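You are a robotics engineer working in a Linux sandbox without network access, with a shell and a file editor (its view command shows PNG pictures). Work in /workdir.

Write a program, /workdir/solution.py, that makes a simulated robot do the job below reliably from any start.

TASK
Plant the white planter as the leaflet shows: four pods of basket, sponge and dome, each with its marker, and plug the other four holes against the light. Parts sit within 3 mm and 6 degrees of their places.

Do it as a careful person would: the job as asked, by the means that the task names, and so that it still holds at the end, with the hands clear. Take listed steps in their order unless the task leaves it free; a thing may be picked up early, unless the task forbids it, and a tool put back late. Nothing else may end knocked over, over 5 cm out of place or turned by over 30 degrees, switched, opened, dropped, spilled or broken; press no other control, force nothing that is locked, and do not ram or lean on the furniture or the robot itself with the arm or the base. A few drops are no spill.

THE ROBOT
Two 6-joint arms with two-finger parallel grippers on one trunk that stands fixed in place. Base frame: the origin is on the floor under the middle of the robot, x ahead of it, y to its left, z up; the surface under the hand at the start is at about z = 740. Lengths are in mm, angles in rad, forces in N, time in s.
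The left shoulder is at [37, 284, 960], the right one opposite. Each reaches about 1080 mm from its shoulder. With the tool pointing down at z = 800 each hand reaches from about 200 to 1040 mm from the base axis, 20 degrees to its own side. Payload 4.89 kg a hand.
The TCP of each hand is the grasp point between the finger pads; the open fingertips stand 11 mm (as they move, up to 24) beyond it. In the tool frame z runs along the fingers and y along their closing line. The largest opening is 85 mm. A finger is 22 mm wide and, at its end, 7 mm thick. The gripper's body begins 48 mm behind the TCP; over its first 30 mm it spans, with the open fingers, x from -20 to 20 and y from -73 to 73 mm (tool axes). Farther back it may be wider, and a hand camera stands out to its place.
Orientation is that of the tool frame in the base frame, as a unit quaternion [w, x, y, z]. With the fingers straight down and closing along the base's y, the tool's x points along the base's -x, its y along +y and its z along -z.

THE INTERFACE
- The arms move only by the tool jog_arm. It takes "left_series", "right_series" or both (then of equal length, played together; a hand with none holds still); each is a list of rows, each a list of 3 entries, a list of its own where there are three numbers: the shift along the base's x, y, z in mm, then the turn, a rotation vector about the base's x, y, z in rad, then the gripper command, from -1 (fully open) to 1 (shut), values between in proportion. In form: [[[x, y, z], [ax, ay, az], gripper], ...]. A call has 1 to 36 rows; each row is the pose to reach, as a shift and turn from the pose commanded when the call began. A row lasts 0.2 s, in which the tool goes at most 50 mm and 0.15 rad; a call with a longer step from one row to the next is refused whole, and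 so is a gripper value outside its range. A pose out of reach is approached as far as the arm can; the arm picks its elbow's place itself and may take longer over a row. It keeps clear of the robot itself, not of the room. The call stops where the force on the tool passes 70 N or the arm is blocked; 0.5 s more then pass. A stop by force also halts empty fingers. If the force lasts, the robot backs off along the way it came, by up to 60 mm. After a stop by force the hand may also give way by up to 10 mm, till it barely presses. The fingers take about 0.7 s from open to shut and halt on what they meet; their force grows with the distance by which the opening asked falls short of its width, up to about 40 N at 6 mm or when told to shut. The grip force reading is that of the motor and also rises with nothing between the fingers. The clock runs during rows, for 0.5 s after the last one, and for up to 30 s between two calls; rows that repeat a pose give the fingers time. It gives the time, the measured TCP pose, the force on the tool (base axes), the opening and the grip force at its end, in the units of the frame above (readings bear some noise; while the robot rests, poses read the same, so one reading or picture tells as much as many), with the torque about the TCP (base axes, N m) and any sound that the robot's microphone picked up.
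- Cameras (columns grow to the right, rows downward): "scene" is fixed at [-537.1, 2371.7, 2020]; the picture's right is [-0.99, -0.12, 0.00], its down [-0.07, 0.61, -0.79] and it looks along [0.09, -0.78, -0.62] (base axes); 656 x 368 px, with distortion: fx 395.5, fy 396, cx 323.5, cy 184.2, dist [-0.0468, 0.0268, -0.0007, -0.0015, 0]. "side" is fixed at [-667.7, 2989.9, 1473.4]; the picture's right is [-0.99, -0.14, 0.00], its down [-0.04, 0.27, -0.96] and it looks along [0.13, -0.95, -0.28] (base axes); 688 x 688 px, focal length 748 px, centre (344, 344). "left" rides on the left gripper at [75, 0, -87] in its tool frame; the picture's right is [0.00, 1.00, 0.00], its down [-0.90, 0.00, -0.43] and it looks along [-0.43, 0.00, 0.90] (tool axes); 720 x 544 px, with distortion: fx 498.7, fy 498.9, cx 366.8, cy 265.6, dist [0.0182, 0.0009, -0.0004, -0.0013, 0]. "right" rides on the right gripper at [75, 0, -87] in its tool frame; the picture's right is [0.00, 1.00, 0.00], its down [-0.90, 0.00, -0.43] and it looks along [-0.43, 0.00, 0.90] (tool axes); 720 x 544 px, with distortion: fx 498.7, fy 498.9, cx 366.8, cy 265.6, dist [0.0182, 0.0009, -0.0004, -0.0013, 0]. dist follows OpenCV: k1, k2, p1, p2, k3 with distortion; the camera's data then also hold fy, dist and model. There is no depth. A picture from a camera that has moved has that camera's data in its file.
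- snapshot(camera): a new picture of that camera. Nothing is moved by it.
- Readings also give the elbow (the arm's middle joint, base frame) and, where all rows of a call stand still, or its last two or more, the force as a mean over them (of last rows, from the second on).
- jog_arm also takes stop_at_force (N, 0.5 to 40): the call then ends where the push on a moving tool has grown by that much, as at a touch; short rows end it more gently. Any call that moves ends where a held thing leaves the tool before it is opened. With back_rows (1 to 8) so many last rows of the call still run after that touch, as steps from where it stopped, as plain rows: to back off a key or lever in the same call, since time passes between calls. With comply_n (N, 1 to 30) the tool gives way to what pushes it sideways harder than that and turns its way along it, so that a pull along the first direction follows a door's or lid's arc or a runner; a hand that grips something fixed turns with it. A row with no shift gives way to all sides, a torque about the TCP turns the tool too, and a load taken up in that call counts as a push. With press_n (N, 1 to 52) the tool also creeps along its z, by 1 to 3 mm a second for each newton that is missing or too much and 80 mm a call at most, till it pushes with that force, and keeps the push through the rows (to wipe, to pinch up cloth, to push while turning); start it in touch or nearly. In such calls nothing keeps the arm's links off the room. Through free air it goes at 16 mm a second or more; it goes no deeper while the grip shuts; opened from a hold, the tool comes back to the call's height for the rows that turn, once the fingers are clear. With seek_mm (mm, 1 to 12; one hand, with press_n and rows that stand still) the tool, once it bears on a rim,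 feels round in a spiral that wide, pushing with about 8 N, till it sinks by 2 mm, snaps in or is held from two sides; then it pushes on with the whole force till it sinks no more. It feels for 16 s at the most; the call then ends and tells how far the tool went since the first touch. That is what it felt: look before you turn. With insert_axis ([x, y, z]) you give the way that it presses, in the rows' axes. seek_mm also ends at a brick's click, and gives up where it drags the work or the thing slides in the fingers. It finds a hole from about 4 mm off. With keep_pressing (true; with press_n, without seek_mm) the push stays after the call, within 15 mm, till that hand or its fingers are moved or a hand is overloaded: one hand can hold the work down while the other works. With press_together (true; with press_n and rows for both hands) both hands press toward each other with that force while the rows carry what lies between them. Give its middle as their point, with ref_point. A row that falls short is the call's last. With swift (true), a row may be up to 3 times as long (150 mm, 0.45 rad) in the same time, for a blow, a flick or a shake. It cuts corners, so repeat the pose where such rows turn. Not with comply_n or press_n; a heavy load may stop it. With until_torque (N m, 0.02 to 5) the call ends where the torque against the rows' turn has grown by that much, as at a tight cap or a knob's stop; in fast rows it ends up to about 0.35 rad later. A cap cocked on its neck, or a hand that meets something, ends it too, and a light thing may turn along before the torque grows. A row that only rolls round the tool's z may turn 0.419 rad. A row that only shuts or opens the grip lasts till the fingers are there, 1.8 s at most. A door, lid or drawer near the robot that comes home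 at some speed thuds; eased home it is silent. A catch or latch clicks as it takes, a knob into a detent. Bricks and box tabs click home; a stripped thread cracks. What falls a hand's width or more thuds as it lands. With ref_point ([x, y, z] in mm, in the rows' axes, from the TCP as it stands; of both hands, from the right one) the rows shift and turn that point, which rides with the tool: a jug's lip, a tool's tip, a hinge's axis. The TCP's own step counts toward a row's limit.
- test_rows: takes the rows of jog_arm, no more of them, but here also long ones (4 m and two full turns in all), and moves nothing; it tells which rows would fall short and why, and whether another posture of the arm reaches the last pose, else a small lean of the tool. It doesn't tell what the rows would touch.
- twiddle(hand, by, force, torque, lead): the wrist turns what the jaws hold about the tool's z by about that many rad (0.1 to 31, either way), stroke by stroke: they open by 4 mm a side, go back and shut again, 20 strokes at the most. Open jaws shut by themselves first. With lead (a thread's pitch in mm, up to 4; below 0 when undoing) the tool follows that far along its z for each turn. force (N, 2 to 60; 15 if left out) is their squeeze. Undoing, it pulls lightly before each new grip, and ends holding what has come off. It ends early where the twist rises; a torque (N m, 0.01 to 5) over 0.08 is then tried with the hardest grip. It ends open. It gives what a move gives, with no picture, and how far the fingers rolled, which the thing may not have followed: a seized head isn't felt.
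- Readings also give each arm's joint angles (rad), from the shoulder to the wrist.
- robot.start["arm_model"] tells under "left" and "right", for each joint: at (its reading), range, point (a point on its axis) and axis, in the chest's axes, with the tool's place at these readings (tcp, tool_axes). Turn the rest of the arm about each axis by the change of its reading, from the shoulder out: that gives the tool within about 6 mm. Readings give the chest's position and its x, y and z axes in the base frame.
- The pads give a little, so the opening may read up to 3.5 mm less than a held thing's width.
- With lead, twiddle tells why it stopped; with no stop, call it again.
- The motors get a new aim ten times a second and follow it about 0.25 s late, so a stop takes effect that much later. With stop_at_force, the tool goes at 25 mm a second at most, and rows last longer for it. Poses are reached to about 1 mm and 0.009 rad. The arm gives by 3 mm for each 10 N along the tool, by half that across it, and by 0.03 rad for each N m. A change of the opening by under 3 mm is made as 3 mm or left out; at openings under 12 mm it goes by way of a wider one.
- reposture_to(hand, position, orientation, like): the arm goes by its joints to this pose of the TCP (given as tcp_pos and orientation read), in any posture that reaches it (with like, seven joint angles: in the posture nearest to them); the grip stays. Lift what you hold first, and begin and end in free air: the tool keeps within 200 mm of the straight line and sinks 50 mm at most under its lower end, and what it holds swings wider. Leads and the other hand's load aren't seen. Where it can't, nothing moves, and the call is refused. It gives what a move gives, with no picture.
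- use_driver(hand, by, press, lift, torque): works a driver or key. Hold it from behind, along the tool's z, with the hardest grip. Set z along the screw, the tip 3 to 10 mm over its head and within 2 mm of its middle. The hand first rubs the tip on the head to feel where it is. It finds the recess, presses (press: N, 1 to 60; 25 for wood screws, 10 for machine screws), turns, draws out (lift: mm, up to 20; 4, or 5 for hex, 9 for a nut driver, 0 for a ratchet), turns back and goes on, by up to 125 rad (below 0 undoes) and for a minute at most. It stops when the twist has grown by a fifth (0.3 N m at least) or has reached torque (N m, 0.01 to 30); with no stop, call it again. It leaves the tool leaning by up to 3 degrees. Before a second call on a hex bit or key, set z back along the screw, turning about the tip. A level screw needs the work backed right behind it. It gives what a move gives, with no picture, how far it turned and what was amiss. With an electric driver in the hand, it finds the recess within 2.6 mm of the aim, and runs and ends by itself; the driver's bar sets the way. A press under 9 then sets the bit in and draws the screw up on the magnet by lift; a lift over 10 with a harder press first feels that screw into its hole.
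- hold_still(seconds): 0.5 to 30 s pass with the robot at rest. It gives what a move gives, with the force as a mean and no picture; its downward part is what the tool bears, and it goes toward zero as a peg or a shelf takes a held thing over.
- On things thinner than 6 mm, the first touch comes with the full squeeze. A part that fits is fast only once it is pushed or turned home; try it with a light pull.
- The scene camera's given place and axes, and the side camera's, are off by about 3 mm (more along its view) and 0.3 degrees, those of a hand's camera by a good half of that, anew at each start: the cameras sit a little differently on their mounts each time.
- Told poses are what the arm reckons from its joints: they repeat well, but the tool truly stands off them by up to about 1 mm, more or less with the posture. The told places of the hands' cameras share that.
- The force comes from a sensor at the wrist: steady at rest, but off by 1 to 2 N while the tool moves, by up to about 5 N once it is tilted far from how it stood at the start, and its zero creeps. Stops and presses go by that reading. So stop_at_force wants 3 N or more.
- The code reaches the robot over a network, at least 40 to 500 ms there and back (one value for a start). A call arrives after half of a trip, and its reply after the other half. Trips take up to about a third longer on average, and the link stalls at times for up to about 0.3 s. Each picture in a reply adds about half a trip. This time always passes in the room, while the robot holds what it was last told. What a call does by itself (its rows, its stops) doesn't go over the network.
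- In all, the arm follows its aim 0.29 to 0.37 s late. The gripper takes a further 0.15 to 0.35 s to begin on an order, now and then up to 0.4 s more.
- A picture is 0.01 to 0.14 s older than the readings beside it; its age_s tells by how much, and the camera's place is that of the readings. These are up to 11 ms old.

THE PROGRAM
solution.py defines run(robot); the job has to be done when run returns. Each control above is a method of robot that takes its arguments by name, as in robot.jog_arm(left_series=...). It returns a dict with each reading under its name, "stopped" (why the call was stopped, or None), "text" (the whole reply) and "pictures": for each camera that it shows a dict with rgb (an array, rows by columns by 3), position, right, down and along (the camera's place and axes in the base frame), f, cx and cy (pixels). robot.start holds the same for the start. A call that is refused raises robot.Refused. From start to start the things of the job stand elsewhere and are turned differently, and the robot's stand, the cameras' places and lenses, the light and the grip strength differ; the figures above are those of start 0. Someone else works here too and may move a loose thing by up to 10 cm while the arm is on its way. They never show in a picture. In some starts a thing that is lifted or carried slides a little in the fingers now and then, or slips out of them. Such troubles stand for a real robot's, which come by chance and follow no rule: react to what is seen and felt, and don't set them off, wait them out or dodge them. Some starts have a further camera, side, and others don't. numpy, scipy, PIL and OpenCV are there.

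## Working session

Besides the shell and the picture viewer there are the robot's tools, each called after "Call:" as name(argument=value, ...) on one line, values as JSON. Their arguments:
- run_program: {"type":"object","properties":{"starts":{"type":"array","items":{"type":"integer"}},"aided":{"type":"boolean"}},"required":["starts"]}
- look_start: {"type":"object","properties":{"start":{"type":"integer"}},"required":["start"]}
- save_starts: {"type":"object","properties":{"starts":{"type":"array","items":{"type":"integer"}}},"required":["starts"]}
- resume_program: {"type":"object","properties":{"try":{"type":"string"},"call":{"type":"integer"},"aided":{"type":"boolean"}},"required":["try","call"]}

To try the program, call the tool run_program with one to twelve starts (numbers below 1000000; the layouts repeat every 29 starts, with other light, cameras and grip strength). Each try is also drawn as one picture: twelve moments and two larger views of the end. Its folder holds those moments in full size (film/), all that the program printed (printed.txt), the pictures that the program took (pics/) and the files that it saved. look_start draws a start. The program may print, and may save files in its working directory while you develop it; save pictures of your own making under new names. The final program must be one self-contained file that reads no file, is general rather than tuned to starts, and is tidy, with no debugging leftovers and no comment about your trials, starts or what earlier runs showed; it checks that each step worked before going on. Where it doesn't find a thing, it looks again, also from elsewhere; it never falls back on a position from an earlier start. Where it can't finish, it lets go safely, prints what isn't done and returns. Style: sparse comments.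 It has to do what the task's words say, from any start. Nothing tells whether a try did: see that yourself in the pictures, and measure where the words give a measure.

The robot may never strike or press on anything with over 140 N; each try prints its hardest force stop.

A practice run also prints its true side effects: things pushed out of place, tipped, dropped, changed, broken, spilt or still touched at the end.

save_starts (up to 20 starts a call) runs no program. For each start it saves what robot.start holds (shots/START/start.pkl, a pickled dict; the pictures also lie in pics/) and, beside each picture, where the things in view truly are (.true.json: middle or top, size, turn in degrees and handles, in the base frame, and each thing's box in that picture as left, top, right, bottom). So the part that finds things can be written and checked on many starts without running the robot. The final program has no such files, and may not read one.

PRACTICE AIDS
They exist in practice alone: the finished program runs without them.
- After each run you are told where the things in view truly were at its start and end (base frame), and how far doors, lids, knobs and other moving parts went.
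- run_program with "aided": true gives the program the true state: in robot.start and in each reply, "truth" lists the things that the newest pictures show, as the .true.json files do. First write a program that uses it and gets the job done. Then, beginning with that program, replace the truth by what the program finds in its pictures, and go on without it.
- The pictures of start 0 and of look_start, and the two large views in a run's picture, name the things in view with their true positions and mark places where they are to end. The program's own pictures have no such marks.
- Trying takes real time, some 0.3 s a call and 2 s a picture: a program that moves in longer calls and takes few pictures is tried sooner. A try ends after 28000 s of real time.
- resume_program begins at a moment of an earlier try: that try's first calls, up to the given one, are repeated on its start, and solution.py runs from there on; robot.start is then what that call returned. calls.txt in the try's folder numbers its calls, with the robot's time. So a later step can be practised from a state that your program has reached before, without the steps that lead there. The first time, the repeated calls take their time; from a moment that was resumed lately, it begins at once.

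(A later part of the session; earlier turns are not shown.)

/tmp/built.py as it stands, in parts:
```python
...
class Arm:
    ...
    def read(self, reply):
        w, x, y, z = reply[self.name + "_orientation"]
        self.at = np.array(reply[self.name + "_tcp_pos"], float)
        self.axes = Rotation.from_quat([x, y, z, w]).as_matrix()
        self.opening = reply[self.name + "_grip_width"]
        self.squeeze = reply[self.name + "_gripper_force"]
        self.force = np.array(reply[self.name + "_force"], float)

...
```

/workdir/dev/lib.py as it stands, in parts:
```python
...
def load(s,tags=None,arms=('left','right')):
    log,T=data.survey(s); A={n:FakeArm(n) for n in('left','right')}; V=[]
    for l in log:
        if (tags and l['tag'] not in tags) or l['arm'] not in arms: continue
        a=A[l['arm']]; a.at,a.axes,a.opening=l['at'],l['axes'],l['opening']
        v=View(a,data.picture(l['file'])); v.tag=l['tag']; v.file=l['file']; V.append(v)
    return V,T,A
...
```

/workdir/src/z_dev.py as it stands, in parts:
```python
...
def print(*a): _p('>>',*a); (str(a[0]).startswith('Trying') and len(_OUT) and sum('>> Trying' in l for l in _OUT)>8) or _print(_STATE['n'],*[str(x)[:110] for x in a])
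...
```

```bash
cd /workdir; cat dev/calls.py dev/pics.py; python dev/calls.py 041_start169 300:318 | cut -c1-220
```

```text
import pickle,sys,glob,numpy as np
run=glob.glob('/workdir/runs/%s*'%sys.argv[1])[0]
L=pickle.load(open(run+'/log.pkl','rb'))
for rng in sys.argv[2:]:
  a,b=map(int,rng.split(':'))
  for i in range(a,b+1):
    n,k,o=L[i]
    if n=='snapshot': print(i,'snap',k['camera']); continue
    h='left' if 'left_series' in k or k.get('hand')=='left' else 'right'
    rows=k.get(h+'_series',[[[0,0,0],0,0]])
    print(i,'t%.1f'%o['time'],h[0],'n%d'%len(rows),'d',np.round(rows[-1][0],1).tolist(),'ask%.1f'%((1-rows[-1][2])*42.5),{a:b for a,b in k.items() if 'series' not in a} or '',o[h+'_tcp_pos'],'w',o[h+'_grip_width'],'g',o[h+'_gripper_force'],'F',o[h+'_force'],(o['stopped'] or '')[:75],o['text'].partition('heard:')[2].partition('\n')[0])
  print()
import cv2,glob,sys,numpy as np
# pics.py run cols scale calls(comma) [x0 y0 x1 y1]; calls = call numbers of snapshots (nth snapshot matched through log)
import pickle
run=glob.glob(f'/workdir/runs/{sys.argv[1]}*')[0]; cols=int(sys.argv[2]); sc=float(sys.argv[3])
F=sorted([x for x in glob.glob(run+'/pics/*.png') if not x.split('/')[-1].startswith('000')],key=lambda x:int(x.split('/')[-1].split('_')[0]))
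L=pickle.load(open(run+'/log.pkl','rb')); N=dict(zip([i for i,l in enumerate(L) if l[0]=='snapshot'],F))
box=[int(v) for v in sys.argv[5:9]] if len(sys.argv)>5 else [0,0,720,544]
im=[]
for c in sys.argv[4].split(','):
    x=N[max(n for n in N if n<=int(c))]
    a=cv2.imread(x)[box[1]:box[3],box[0]:box[2]]
    a=cv2.resize(a,None,fx=sc,fy=sc,interpolation=cv2.INTER_AREA if sc<1 else cv2.INTER_CUBIC)
    cv2.putText(a,c,(3,13),0,.45,(0,255,0),1); im.append(a)
while len(im)%cols: im.append(im[0]*0)
cv2.imwrite('/workdir/pics/m.png',np.vstack([np.hstack(im[i:i+cols]) for i in range(0,len(im),cols)]))
300 snap right
301 t653.1 r n2 d [0.0, 0.0, 0.0] ask24.0  [641.7, -251.5, 856.4] w 24.0 g 0.1 F [-0.6, -1.2, -0.5]  
302 t657.1 r n16 d [15.9, -31.2, -31.4] ask24.0  [657.6, -282.5, 824.6] w 24.0 g 0.0 F [-0.1, -0.1, 0.2]  
303 snap right
304 t658.9 r n4 d [0.1, -0.0, -19.8] ask24.0  [657.4, -282.4, 805.1] w 24.0 g 0.0 F [0.7, 0.3, 0.1]  
305 t661.1 r n7 d [0.3, -0.1, -20.3] ask24.0 {'stop_at_force': 5} [657.5, -283.2, 784.5] w 24.0 g 0.0 F [0.2, 0.6, -0.5]  
306 t662.6 r n2 d [0.0, 0.0, 0.0] ask0.0  [657.5, -283.1, 784.7] w 2.4 g 24.0 F [-0.2, 0.5, 0.6]  
307 t665.6 r n11 d [0.0, 0.0, 55.0] ask0.0  [657.6, -283.1, 839.6] w 2.4 g 23.5 F [0.6, 0.5, -1.0]  
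308 t669.4 r n14 d [0.0, 0.0, 31.1] ask0.0  [657.6, -282.8, 870.7] w 2.4 g 23.7 F [0.5, 0.4, -0.9]  
309 snap right
310 t675.2 r n23 d [72.0, 405.3, 20.0] ask0.0  [729.5, 122.5, 890.9] w 2.4 g 23.8 F [0.4, 0.3, 0.4]  
311 snap right
312 t677.5 r n6 d [-0.1, -0.4, -18.2] ask0.0 {'stop_at_force': 6} [729.7, 121.8, 872.2] w 2.4 g 24.3 F [-0.1, 0.4, 0.3]  
313 t679.6 r n10 d [-0.3, 0.3, -12.5] ask0.0 {'stop_at_force': 4} [729.6, 122.2, 866.4] w 2.4 g 24.5 F [0.2, -0.2, 0.0] stopped in row 8 (right hand): the force on the tool changed by as much as  
314 t697.1 r n3 d [0.0, 0.0, 0.0] ask0.0 {'press_n': 8, 'seek_mm': 4, 'insert_axis': [0, 0, -1]} [727.2, 121.4, 865.9] w 2.4 g 24.1 F [-6.8, 5.4, 8.0]  
315 t698.9 r n5 d [0.0, 0.0, 24.5] ask0.0  [729.2, 118.5, 885.7] w 2.4 g 24.6 F [0.6, 0.8, -0.7]  
316 t704.9 r n25 d [-86.4, -393.5, -75.1] ask0.0  [642.8, -274.7, 810.9] w 2.4 g 24.2 F [0.7, -0.2, -0.3]  
317 t707.5 r n10 d [-0.0, -0.3, -26.3] ask0.0 {'stop_at_force': 4} [643.1, -274.6, 789.6] w 2.4 g 23.9 F [0.6, 0.6, 0.8] stopped in row 9 (right hand): the force on the tool changed by as much as  
318 t709.0 r n2 d [0.0, 0.0, 0.0] ask16.4  [643.1, -274.6, 789.6] w 16.1 g 0.0 F [0.6, 0.3, 0.2]  
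```

```bash
cd /workdir; python dev/calls.py 041_start166 266:280 | cut -c1-200; awk -F'[][ ]' '$2>=255 && $2<=271' runs/041_start166/dev.txt | cut -c1-170; echo; grep -E "release dome|examine dome|took ask3|in_place dome|rims" runs/041_start173/dev.txt | cut -c1-120; python dev/pics.py 041_start166 2 0.9 273,275,285,287
```

```text
266 t593.2 r n2 d [0.0, 0.0, 0.0] ask32.1  [695.1, -169.3, 918.8] w 32.5 g 0.1 F [0.5, 0.3, 0.8]  
267 t597.0 r n15 d [-10.9, -17.0, -98.9] ask33.6  [684.1, -186.1, 820.0] w 32.5 g 0.1 F [-0.1, -0.5, 0.8]  
268 snap right
269 t599.0 r n4 d [0.4, 0.6, -20.1] ask33.6  [684.8, -185.4, 799.9] w 32.5 g 0.0 F [0.6, 1.4, 1.4]  
270 t602.0 r n11 d [-0.4, 1.3, -19.9] ask33.6 {'stop_at_force': 8} [683.7, -184.6, 779.9] w 32.8 g 1.2 F [0.3, -0.4, 2.1]  
271 t605.0 r n11 d [0.0, 0.0, 55.0] ask33.6  [684.0, -184.1, 834.6] w 32.8 g 0.4 F [1.0, 0.0, 0.2]  
272 t608.4 r n12 d [0.0, -120.0, 30.3] ask33.6  [684.2, -304.7, 865.6] w 32.8 g 1.1 F [-0.1, 0.2, 0.7]  
273 snap right
274 t614.1 r n22 d [62.4, 350.3, 25.7] ask33.6  [746.6, 46.1, 890.5] w 32.8 g 0.8 F [-0.1, 0.4, 1.0]  
275 snap right
276 t616.4 r n6 d [-0.4, -0.5, -17.5] ask33.6 {'stop_at_force': 6} [745.8, 45.4, 873.3] w 32.8 g 0.8 F [0.1, -0.6, 0.4]  
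277 t618.9 r n8 d [0.4, 0.2, -9.3] ask33.6 {'stop_at_force': 4} [746.3, 45.2, 864.1] w 33.2 g 1.1 F [0.4, 1.1, 2.4]  
278 t620.5 r n2 d [0.0, 0.0, 0.0] ask41.4  [746.3, 45.2, 864.0] w 41.2 g 0.0 F [0.4, 1.1, 1.1]  
279 t622.3 r n5 d [-18.6, -12.5, 39.0] ask41.4  [728.0, 33.6, 902.8] w 41.2 g 0.0 F [0.0, 0.3, -0.1]  
280 t626.8 r n18 d [-93.0, 38.5, 139.8] ask85.0  [634.8, 71.8, 1042.7] w 85.2 g 0.1 F [-0.4, 1.1, -0.5]  

[255 568] deck [ 0.47  0.06 -0.08] 77
[257 573] release dome [686.7, 120.5, 844.2] t0 az136 m0.00 F [0.0, 0.6, 0.8] w33.5
[265 589] examine dome [684.3, -187.8, 759.5] t26 az93 m0.08 
[265 589] plan c2.0 w32.4 open32 tool tilt 4 lean 30 twist 85 site 3 0.4s
[271 605] took ask33.6 w32.8 f0.4 [ 5.3 -0.  20.1]

[48 122] took ask36.0 w41.8 f25.5 [ 0.  -0.2 36.1]
[67 163] took ask36.0 w41.8 f25.3 [ 0.2 -0.  37.2]
[86 204] took ask36.0 w41.8 f25.5 [ 0.1  0.  37.3]
[107 259] took ask36.0 w41.0 f20.1 [ 3.  -0.  38.5]
[208 492] examine dome [491.1, -183.6, 756.0] t0 az0 m0.12 
[214 508] took ask33.1 w32.8 f2.2 [ 0.2 -0.  18.8]
[220 520] release dome [565.8, -32.0, 843.8] t0 az-103 m0.00 F [0.4, -0.1, 0.3] w32.8
[229 543] examine dome [614.4, -188.7, 757.4] t5 az91 m0.13 
[236 561] took ask33.5 w33.1 f2.2 [-0.6  0.  18.9]
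[242 573] release dome [640.1, -92.6, 844.6] t0 az-136 m0.00 F [0.5, 0.2, 0.0] w33.1
[248 586] examine dome [667.3, -243.8, 765.0] t0 az0 m0.05 
[254 603] took ask33.5 w33.5 f1.8 [ 0.5 -0.  19.2]
[260 617] release dome [543.8, 110.1, 844.4] t0 az-166 m0.00 F [0.2, 0.2, 0.3] w33.5
[269 638] examine dome [409.9, -188.8, 759.1] t31 az106 m0.08 
[275 654] took ask33.5 w32.8 f0.6 [ 5.5 -0.  20.4]
[281 668] release dome [617.4, 49.1, 844.3] t0 az42 m0.00 F [1.2, 0.8, 1.7] w33.1
[287 682] in_place dome 0 True 0.81 
[287 682] in_place dome 3 True 0.89 
[287 682] in_place dome 4 False 0.57 
[291 690] in_place dome 4 False 0.36 
[297 702]   rims dome [617.8, 49.4, 841.3] t156 az-151 m0.48 0.49 5s 
[297 702] in_place dome 7 True 0.89 
[303 734]   rims dome [618.2, 47.5, 847.6] t13 az-117 m0.33 0.72 1s 
[305 743]   rims dome [619.3, 49.6, 848.9] t7 az-101 m0.27 0.79 3s 
[308 757]   rims dome [617.5, 49.2, 847.5] t10 az-139 m0.18 0.83 2s 
[308 757] examine dome [617.5, 49.2, 847.5] t10 az-139 m0.18 
[314 784] took ask33.1 w32.8 f1.9 [ 0.6 -0.  19. ]
[320 796] release dome [617.4, 48.7, 844.6] t0 az33 m0.00 F [0.3, -0.4, 1.7] w32.8
[326 807] in_place dome 0 True 0.89 
[326 807] in_place dome 3 True 0.87 
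[326 807] in_place dome 4 True 0.91 
[326 807] in_place dome 7 True 0.88 
[535 1319] in_place dome 0 True 0.94 
[535 1319] in_place dome 3 True 0.88 
[535 1319] in_place dome 4 True 0.91 
[535 1319] in_place dome 7 True 0.9 
```

View /workdir/pics/m.png

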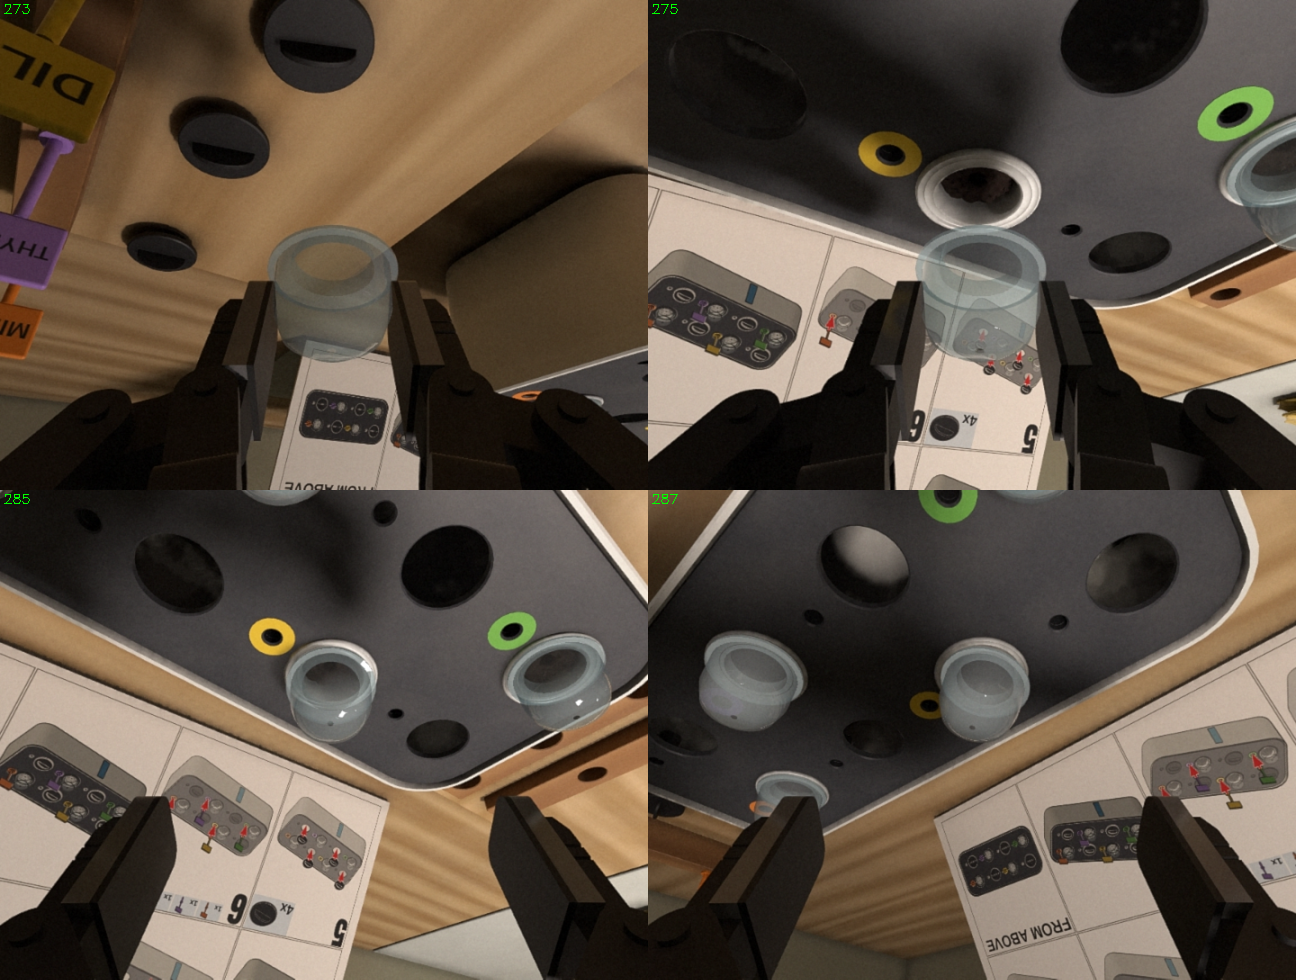

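```bash
cd /workdir; ls runs/041_start169 runs/041_start169/film | tr '\n' ' '; ls runs/041_start169/pics | tail -4; cat runs/041_start169/pics/$(ls runs/041_start169/pics | grep json | tail -1) | cut -c1-600; echo; tail -3 runs/041_start169/calls.txt | cut -c1-200; cat runs/041_start169/printed.txt | cut -c1-200
```

```text
runs/041_start169: calls.txt dev.txt film film.png log.pkl pics printed.txt solution.py states.pkl  runs/041_start169/film: 00_0s.png 01_41s.png 02_95s.png 03_124s.png 04_182s.png 05_259s.png 06_366s.png 07_510s.png 08_705s.png 09_826s.png 10_968s.png 11_1115s.png 546_right.json
546_right.png
548_right.json
548_right.png
{"position": [533.9, -131.2, 1100.6], "right": [-0.6429, 0.766, -0.0002], "down": [0.5402, 0.4536, 0.7089], "along": [0.5431, 0.4556, -0.7054], "f": 498.7, "cx": 366.8, "cy": 265.6, "fy": 498.9, "dist": [0.0182, 0.0009, -0.0004, -0.0013, 0], "model": "radial", "age_s": 0.021}

493 1111.3 s jog_arm
494 1111.4 s snapshot
495 1115.0 s jog_arm
315 Trying again: the arm stopped: fell short
```

```bash
cd /workdir; cat > dev/end.py <<'E'
# end.py RUN [a b]: the last wide inspection view of each try -> pics/m.png
import glob,sys,json,cv2,numpy as np
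im=[]; D=sorted(glob.glob('/workdir/runs/%s*'%sys.argv[1]))
if len(sys.argv)>2: D=D[int(sys.argv[2]):int(sys.argv[3])]
for d in D:
    F=sorted(glob.glob(d+'/pics/*.json'),key=lambda x:int(x.split('/')[-1].split('_')[0]))
    W=[f for f in F if 'true' not in f and 1085<json.load(open(f))['position'][2]<1230]
    a=cv2.imread(W[-1].replace('.json','.png'))[30:370,90:650][::-1,::-1].astype(np.float32)
    a=(255*np.clip(a/np.percentile(a,99),0,1)**0.75).astype(np.uint8)
    a=cv2.resize(a,None,fx=.92,fy=.92,interpolation=cv2.INTER_AREA); cv2.putText(a,d[-3:],(3,16),0,.6,(0,255,0),2); im.append(a)
while len(im)%3: im.append(im[0]*0)
cv2.imwrite('/workdir/pics/m.png',np.vstack([np.hstack(im[i:i+3]) for i in range(0,len(im),3)]))
E
python dev/end.py 041
```

```text
(no output)
```

View /workdir/pics/m.png

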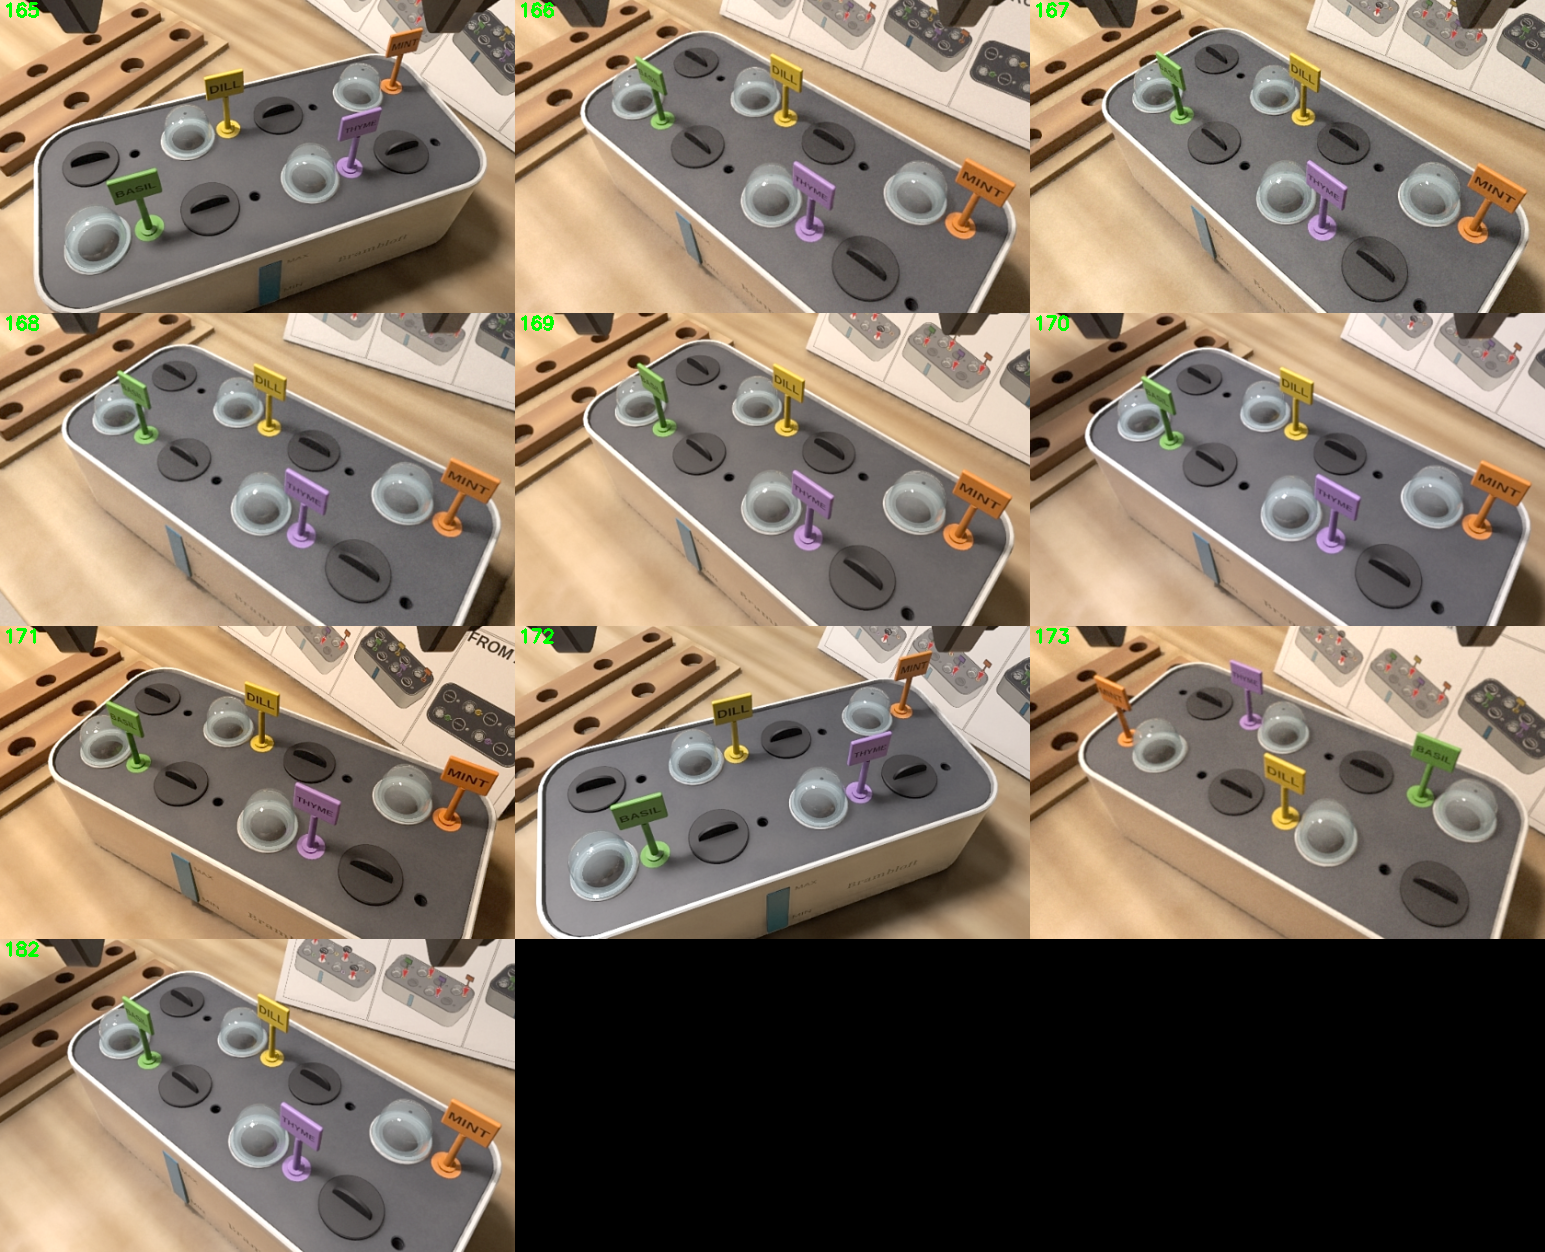

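```bash
cd /workdir; python dev/pics.py 041_start169 2 1.4 303,309,311,339 180 130 560 420; cp pics/m.png pics/a.png; python dev/pics.py 041_start173 2 1.4 371,374 180 130 560 420; python -c "
import cv2,numpy as np
a=np.vstack([cv2.imread('pics/a.png'),cv2.imread('pics/m.png')]); cv2.imwrite('pics/m.png',(255*(a/255)**0.6).astype('uint8'))"; python dev/calls.py 041_start173 372:378 | cut -c1-150; python dev/calls.py 041_start169 338:342 | cut -c1-150
```

```text
372 t921.3 r n2 d [0.0, 0.0, 0.0] ask24.0  [588.6, -283.2, 855.6] w 24.5 g 0.0 F [0.3, -0.4, 0.4]  
373 t925.0 r n14 d [6.0, -34.0, -30.8] ask24.0  [595.0, -317.4, 825.1] w 24.5 g 0.0 F [0.2, 0.6, 0.2]  
374 snap right
375 t927.1 r n4 d [0.2, 0.3, -20.3] ask24.0  [594.4, -316.5, 804.9] w 24.5 g 0.0 F [0.5, 0.4, 0.1]  
376 t929.4 r n7 d [0.8, -0.6, -20.1] ask24.0 {'stop_at_force': 5} [595.4, -317.4, 784.4] w 24.5 g 0.0 F [0.4, 0.0, 0.3]  
377 t931.0 r n2 d [0.0, 0.0, 0.0] ask0.0  [595.5, -317.4, 784.5] w 0.0 g 24.1 F [0.6, -0.1, 0.3]  
378 t932.7 r n2 d [0.0, 0.0, 0.0] ask10.0  [595.5, -317.4, 784.5] w 10.1 g 0.0 F [0.3, 0.2, 0.3]  

338 t756.3 r n23 d [-14.4, 404.7, 19.8] ask0.0  [728.3, 124.0, 890.8] w 2.4 g 24.0 F [0.9, 0.3, -0.2]  
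339 snap right
340 t758.6 r n6 d [-0.2, -1.0, -18.3] ask0.0 {'stop_at_force': 6} [728.6, 122.8, 872.4] w 2.4 g 23.7 F [0.2, 0.7, 0.3]  
341 t761.3 r n10 d [-0.5, 0.2, -12.9] ask0.0 {'stop_at_force': 4} [728.0, 122.8, 861.0] w 2.4 g 24.3 F [-1.2, 0.2, 3.6]  
342 t762.9 r n2 d [0.0, 0.0, 0.0] ask16.0  [727.9, 122.8, 859.4] w 16.1 g 0.0 F [0.2, 1.1, -0.1]  
```

View /workdir/pics/m.png

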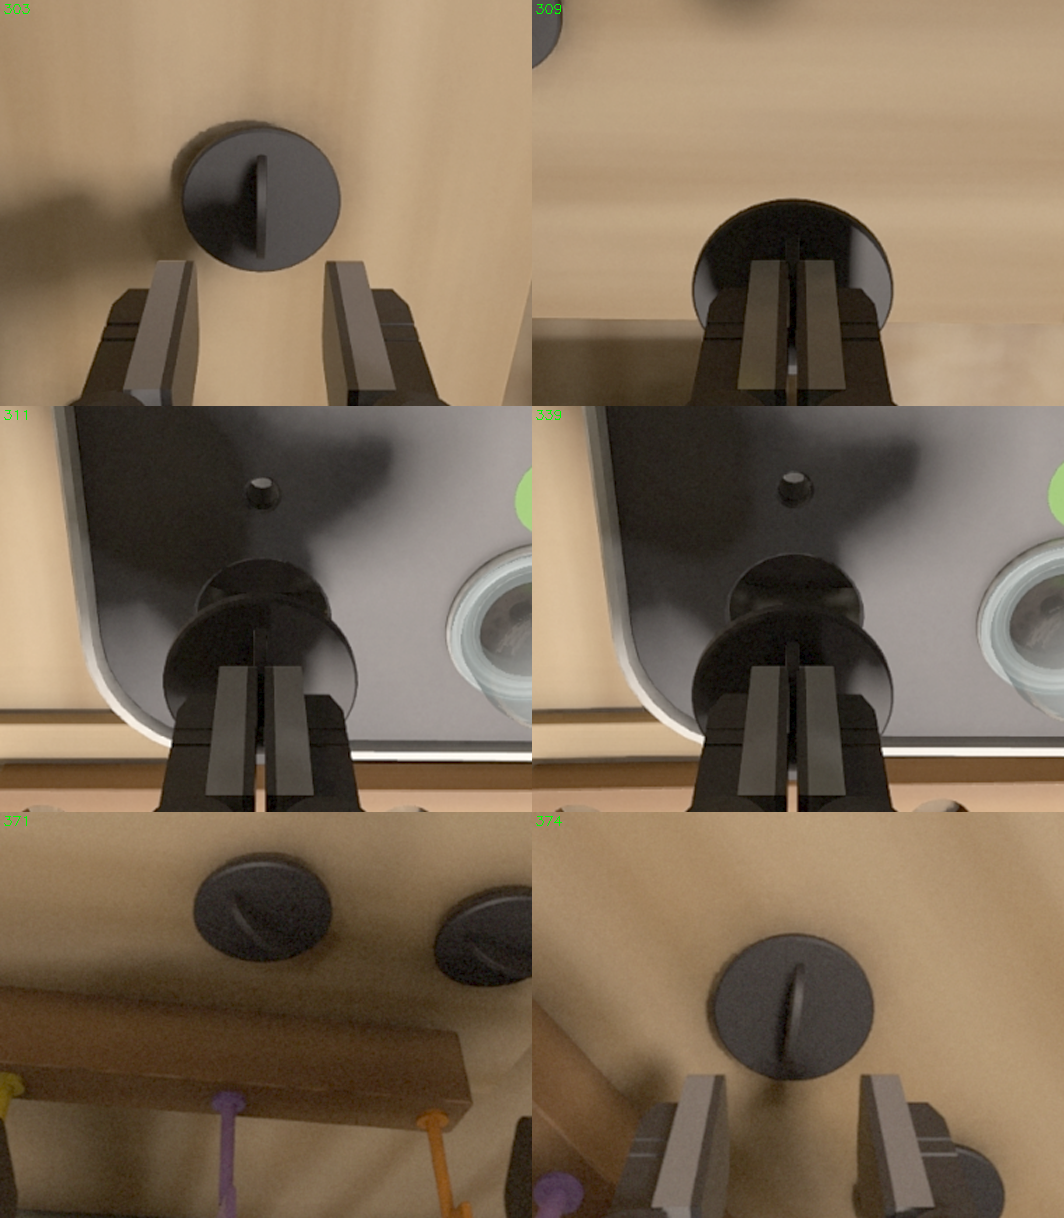

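```bash
cd /workdir; rm -rf src_bak6; cp -r src src_bak6
awk 'length>120{print FILENAME":"FNR": "length}' src/[a-y]*.py; cat dev/ed.py; python -m pyflakes --version; python - <<'E'
import ast,re,glob
src='\n'.join(open(f).read() for f in sorted(glob.glob('/workdir/src/[a-y]_*.py')))
t=ast.parse(src); names=set()
for n in ast.walk(t):
    if isinstance(n,(ast.FunctionDef,ast.ClassDef)): names.add(n.name)
    if isinstance(n,ast.Name) and isinstance(n.ctx,ast.Store): names.add(n.id)
    if isinstance(n,ast.Attribute) and isinstance(n.ctx,ast.Store): names.add(n.attr)
    if isinstance(n,ast.arg): names.add(n.arg)
    if isinstance(n,(ast.Import,ast.ImportFrom)): names.update(a.asname or a.name for a in n.names)
print([n for n in names if len(re.findall(r'\b%s\b'%n,src))<2])
for f in ast.walk(t):
    if isinstance(f,ast.FunctionDef):
        st={n.id for n in ast.walk(f) if isinstance(n,ast.Name) and isinstance(n.ctx,ast.Store)}|{a.arg for a in f.args.args}
        ld={n.id for n in ast.walk(f) if isinstance(n,ast.Name) and isinstance(n.ctx,ast.Load)}
        if st-ld-{'_','self'}: print(f.name,st-ld-{'_','self'})
E
```

```text
src/d_fixtures.py:163: 121
src/e_parts.py:306: 123
src/f_room.py:220: 122
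src/g_plan.py:39: 125
src/h_job.py:312: 121
def sub(f,a,b):
    f='/workdir/src/'+f; s=open(f).read(); assert s.count(a)==1,(f,a,s.count(a)); open(f,'w').write(s.replace(a,b))
def between(f,a,b,new):
    "replaces from the start of a up to the start of b"
    f='/workdir/src/'+f; s=open(f).read(); assert s.count(a)==1,(f,a,s.count(a)); i=s.index(a); j=s.index(b,i+1) if b else len(s); open(f,'w').write(s[:i]+new+s[j:])
['force', 'run', 'dbg']
python3.13: No module named pyflakes
```

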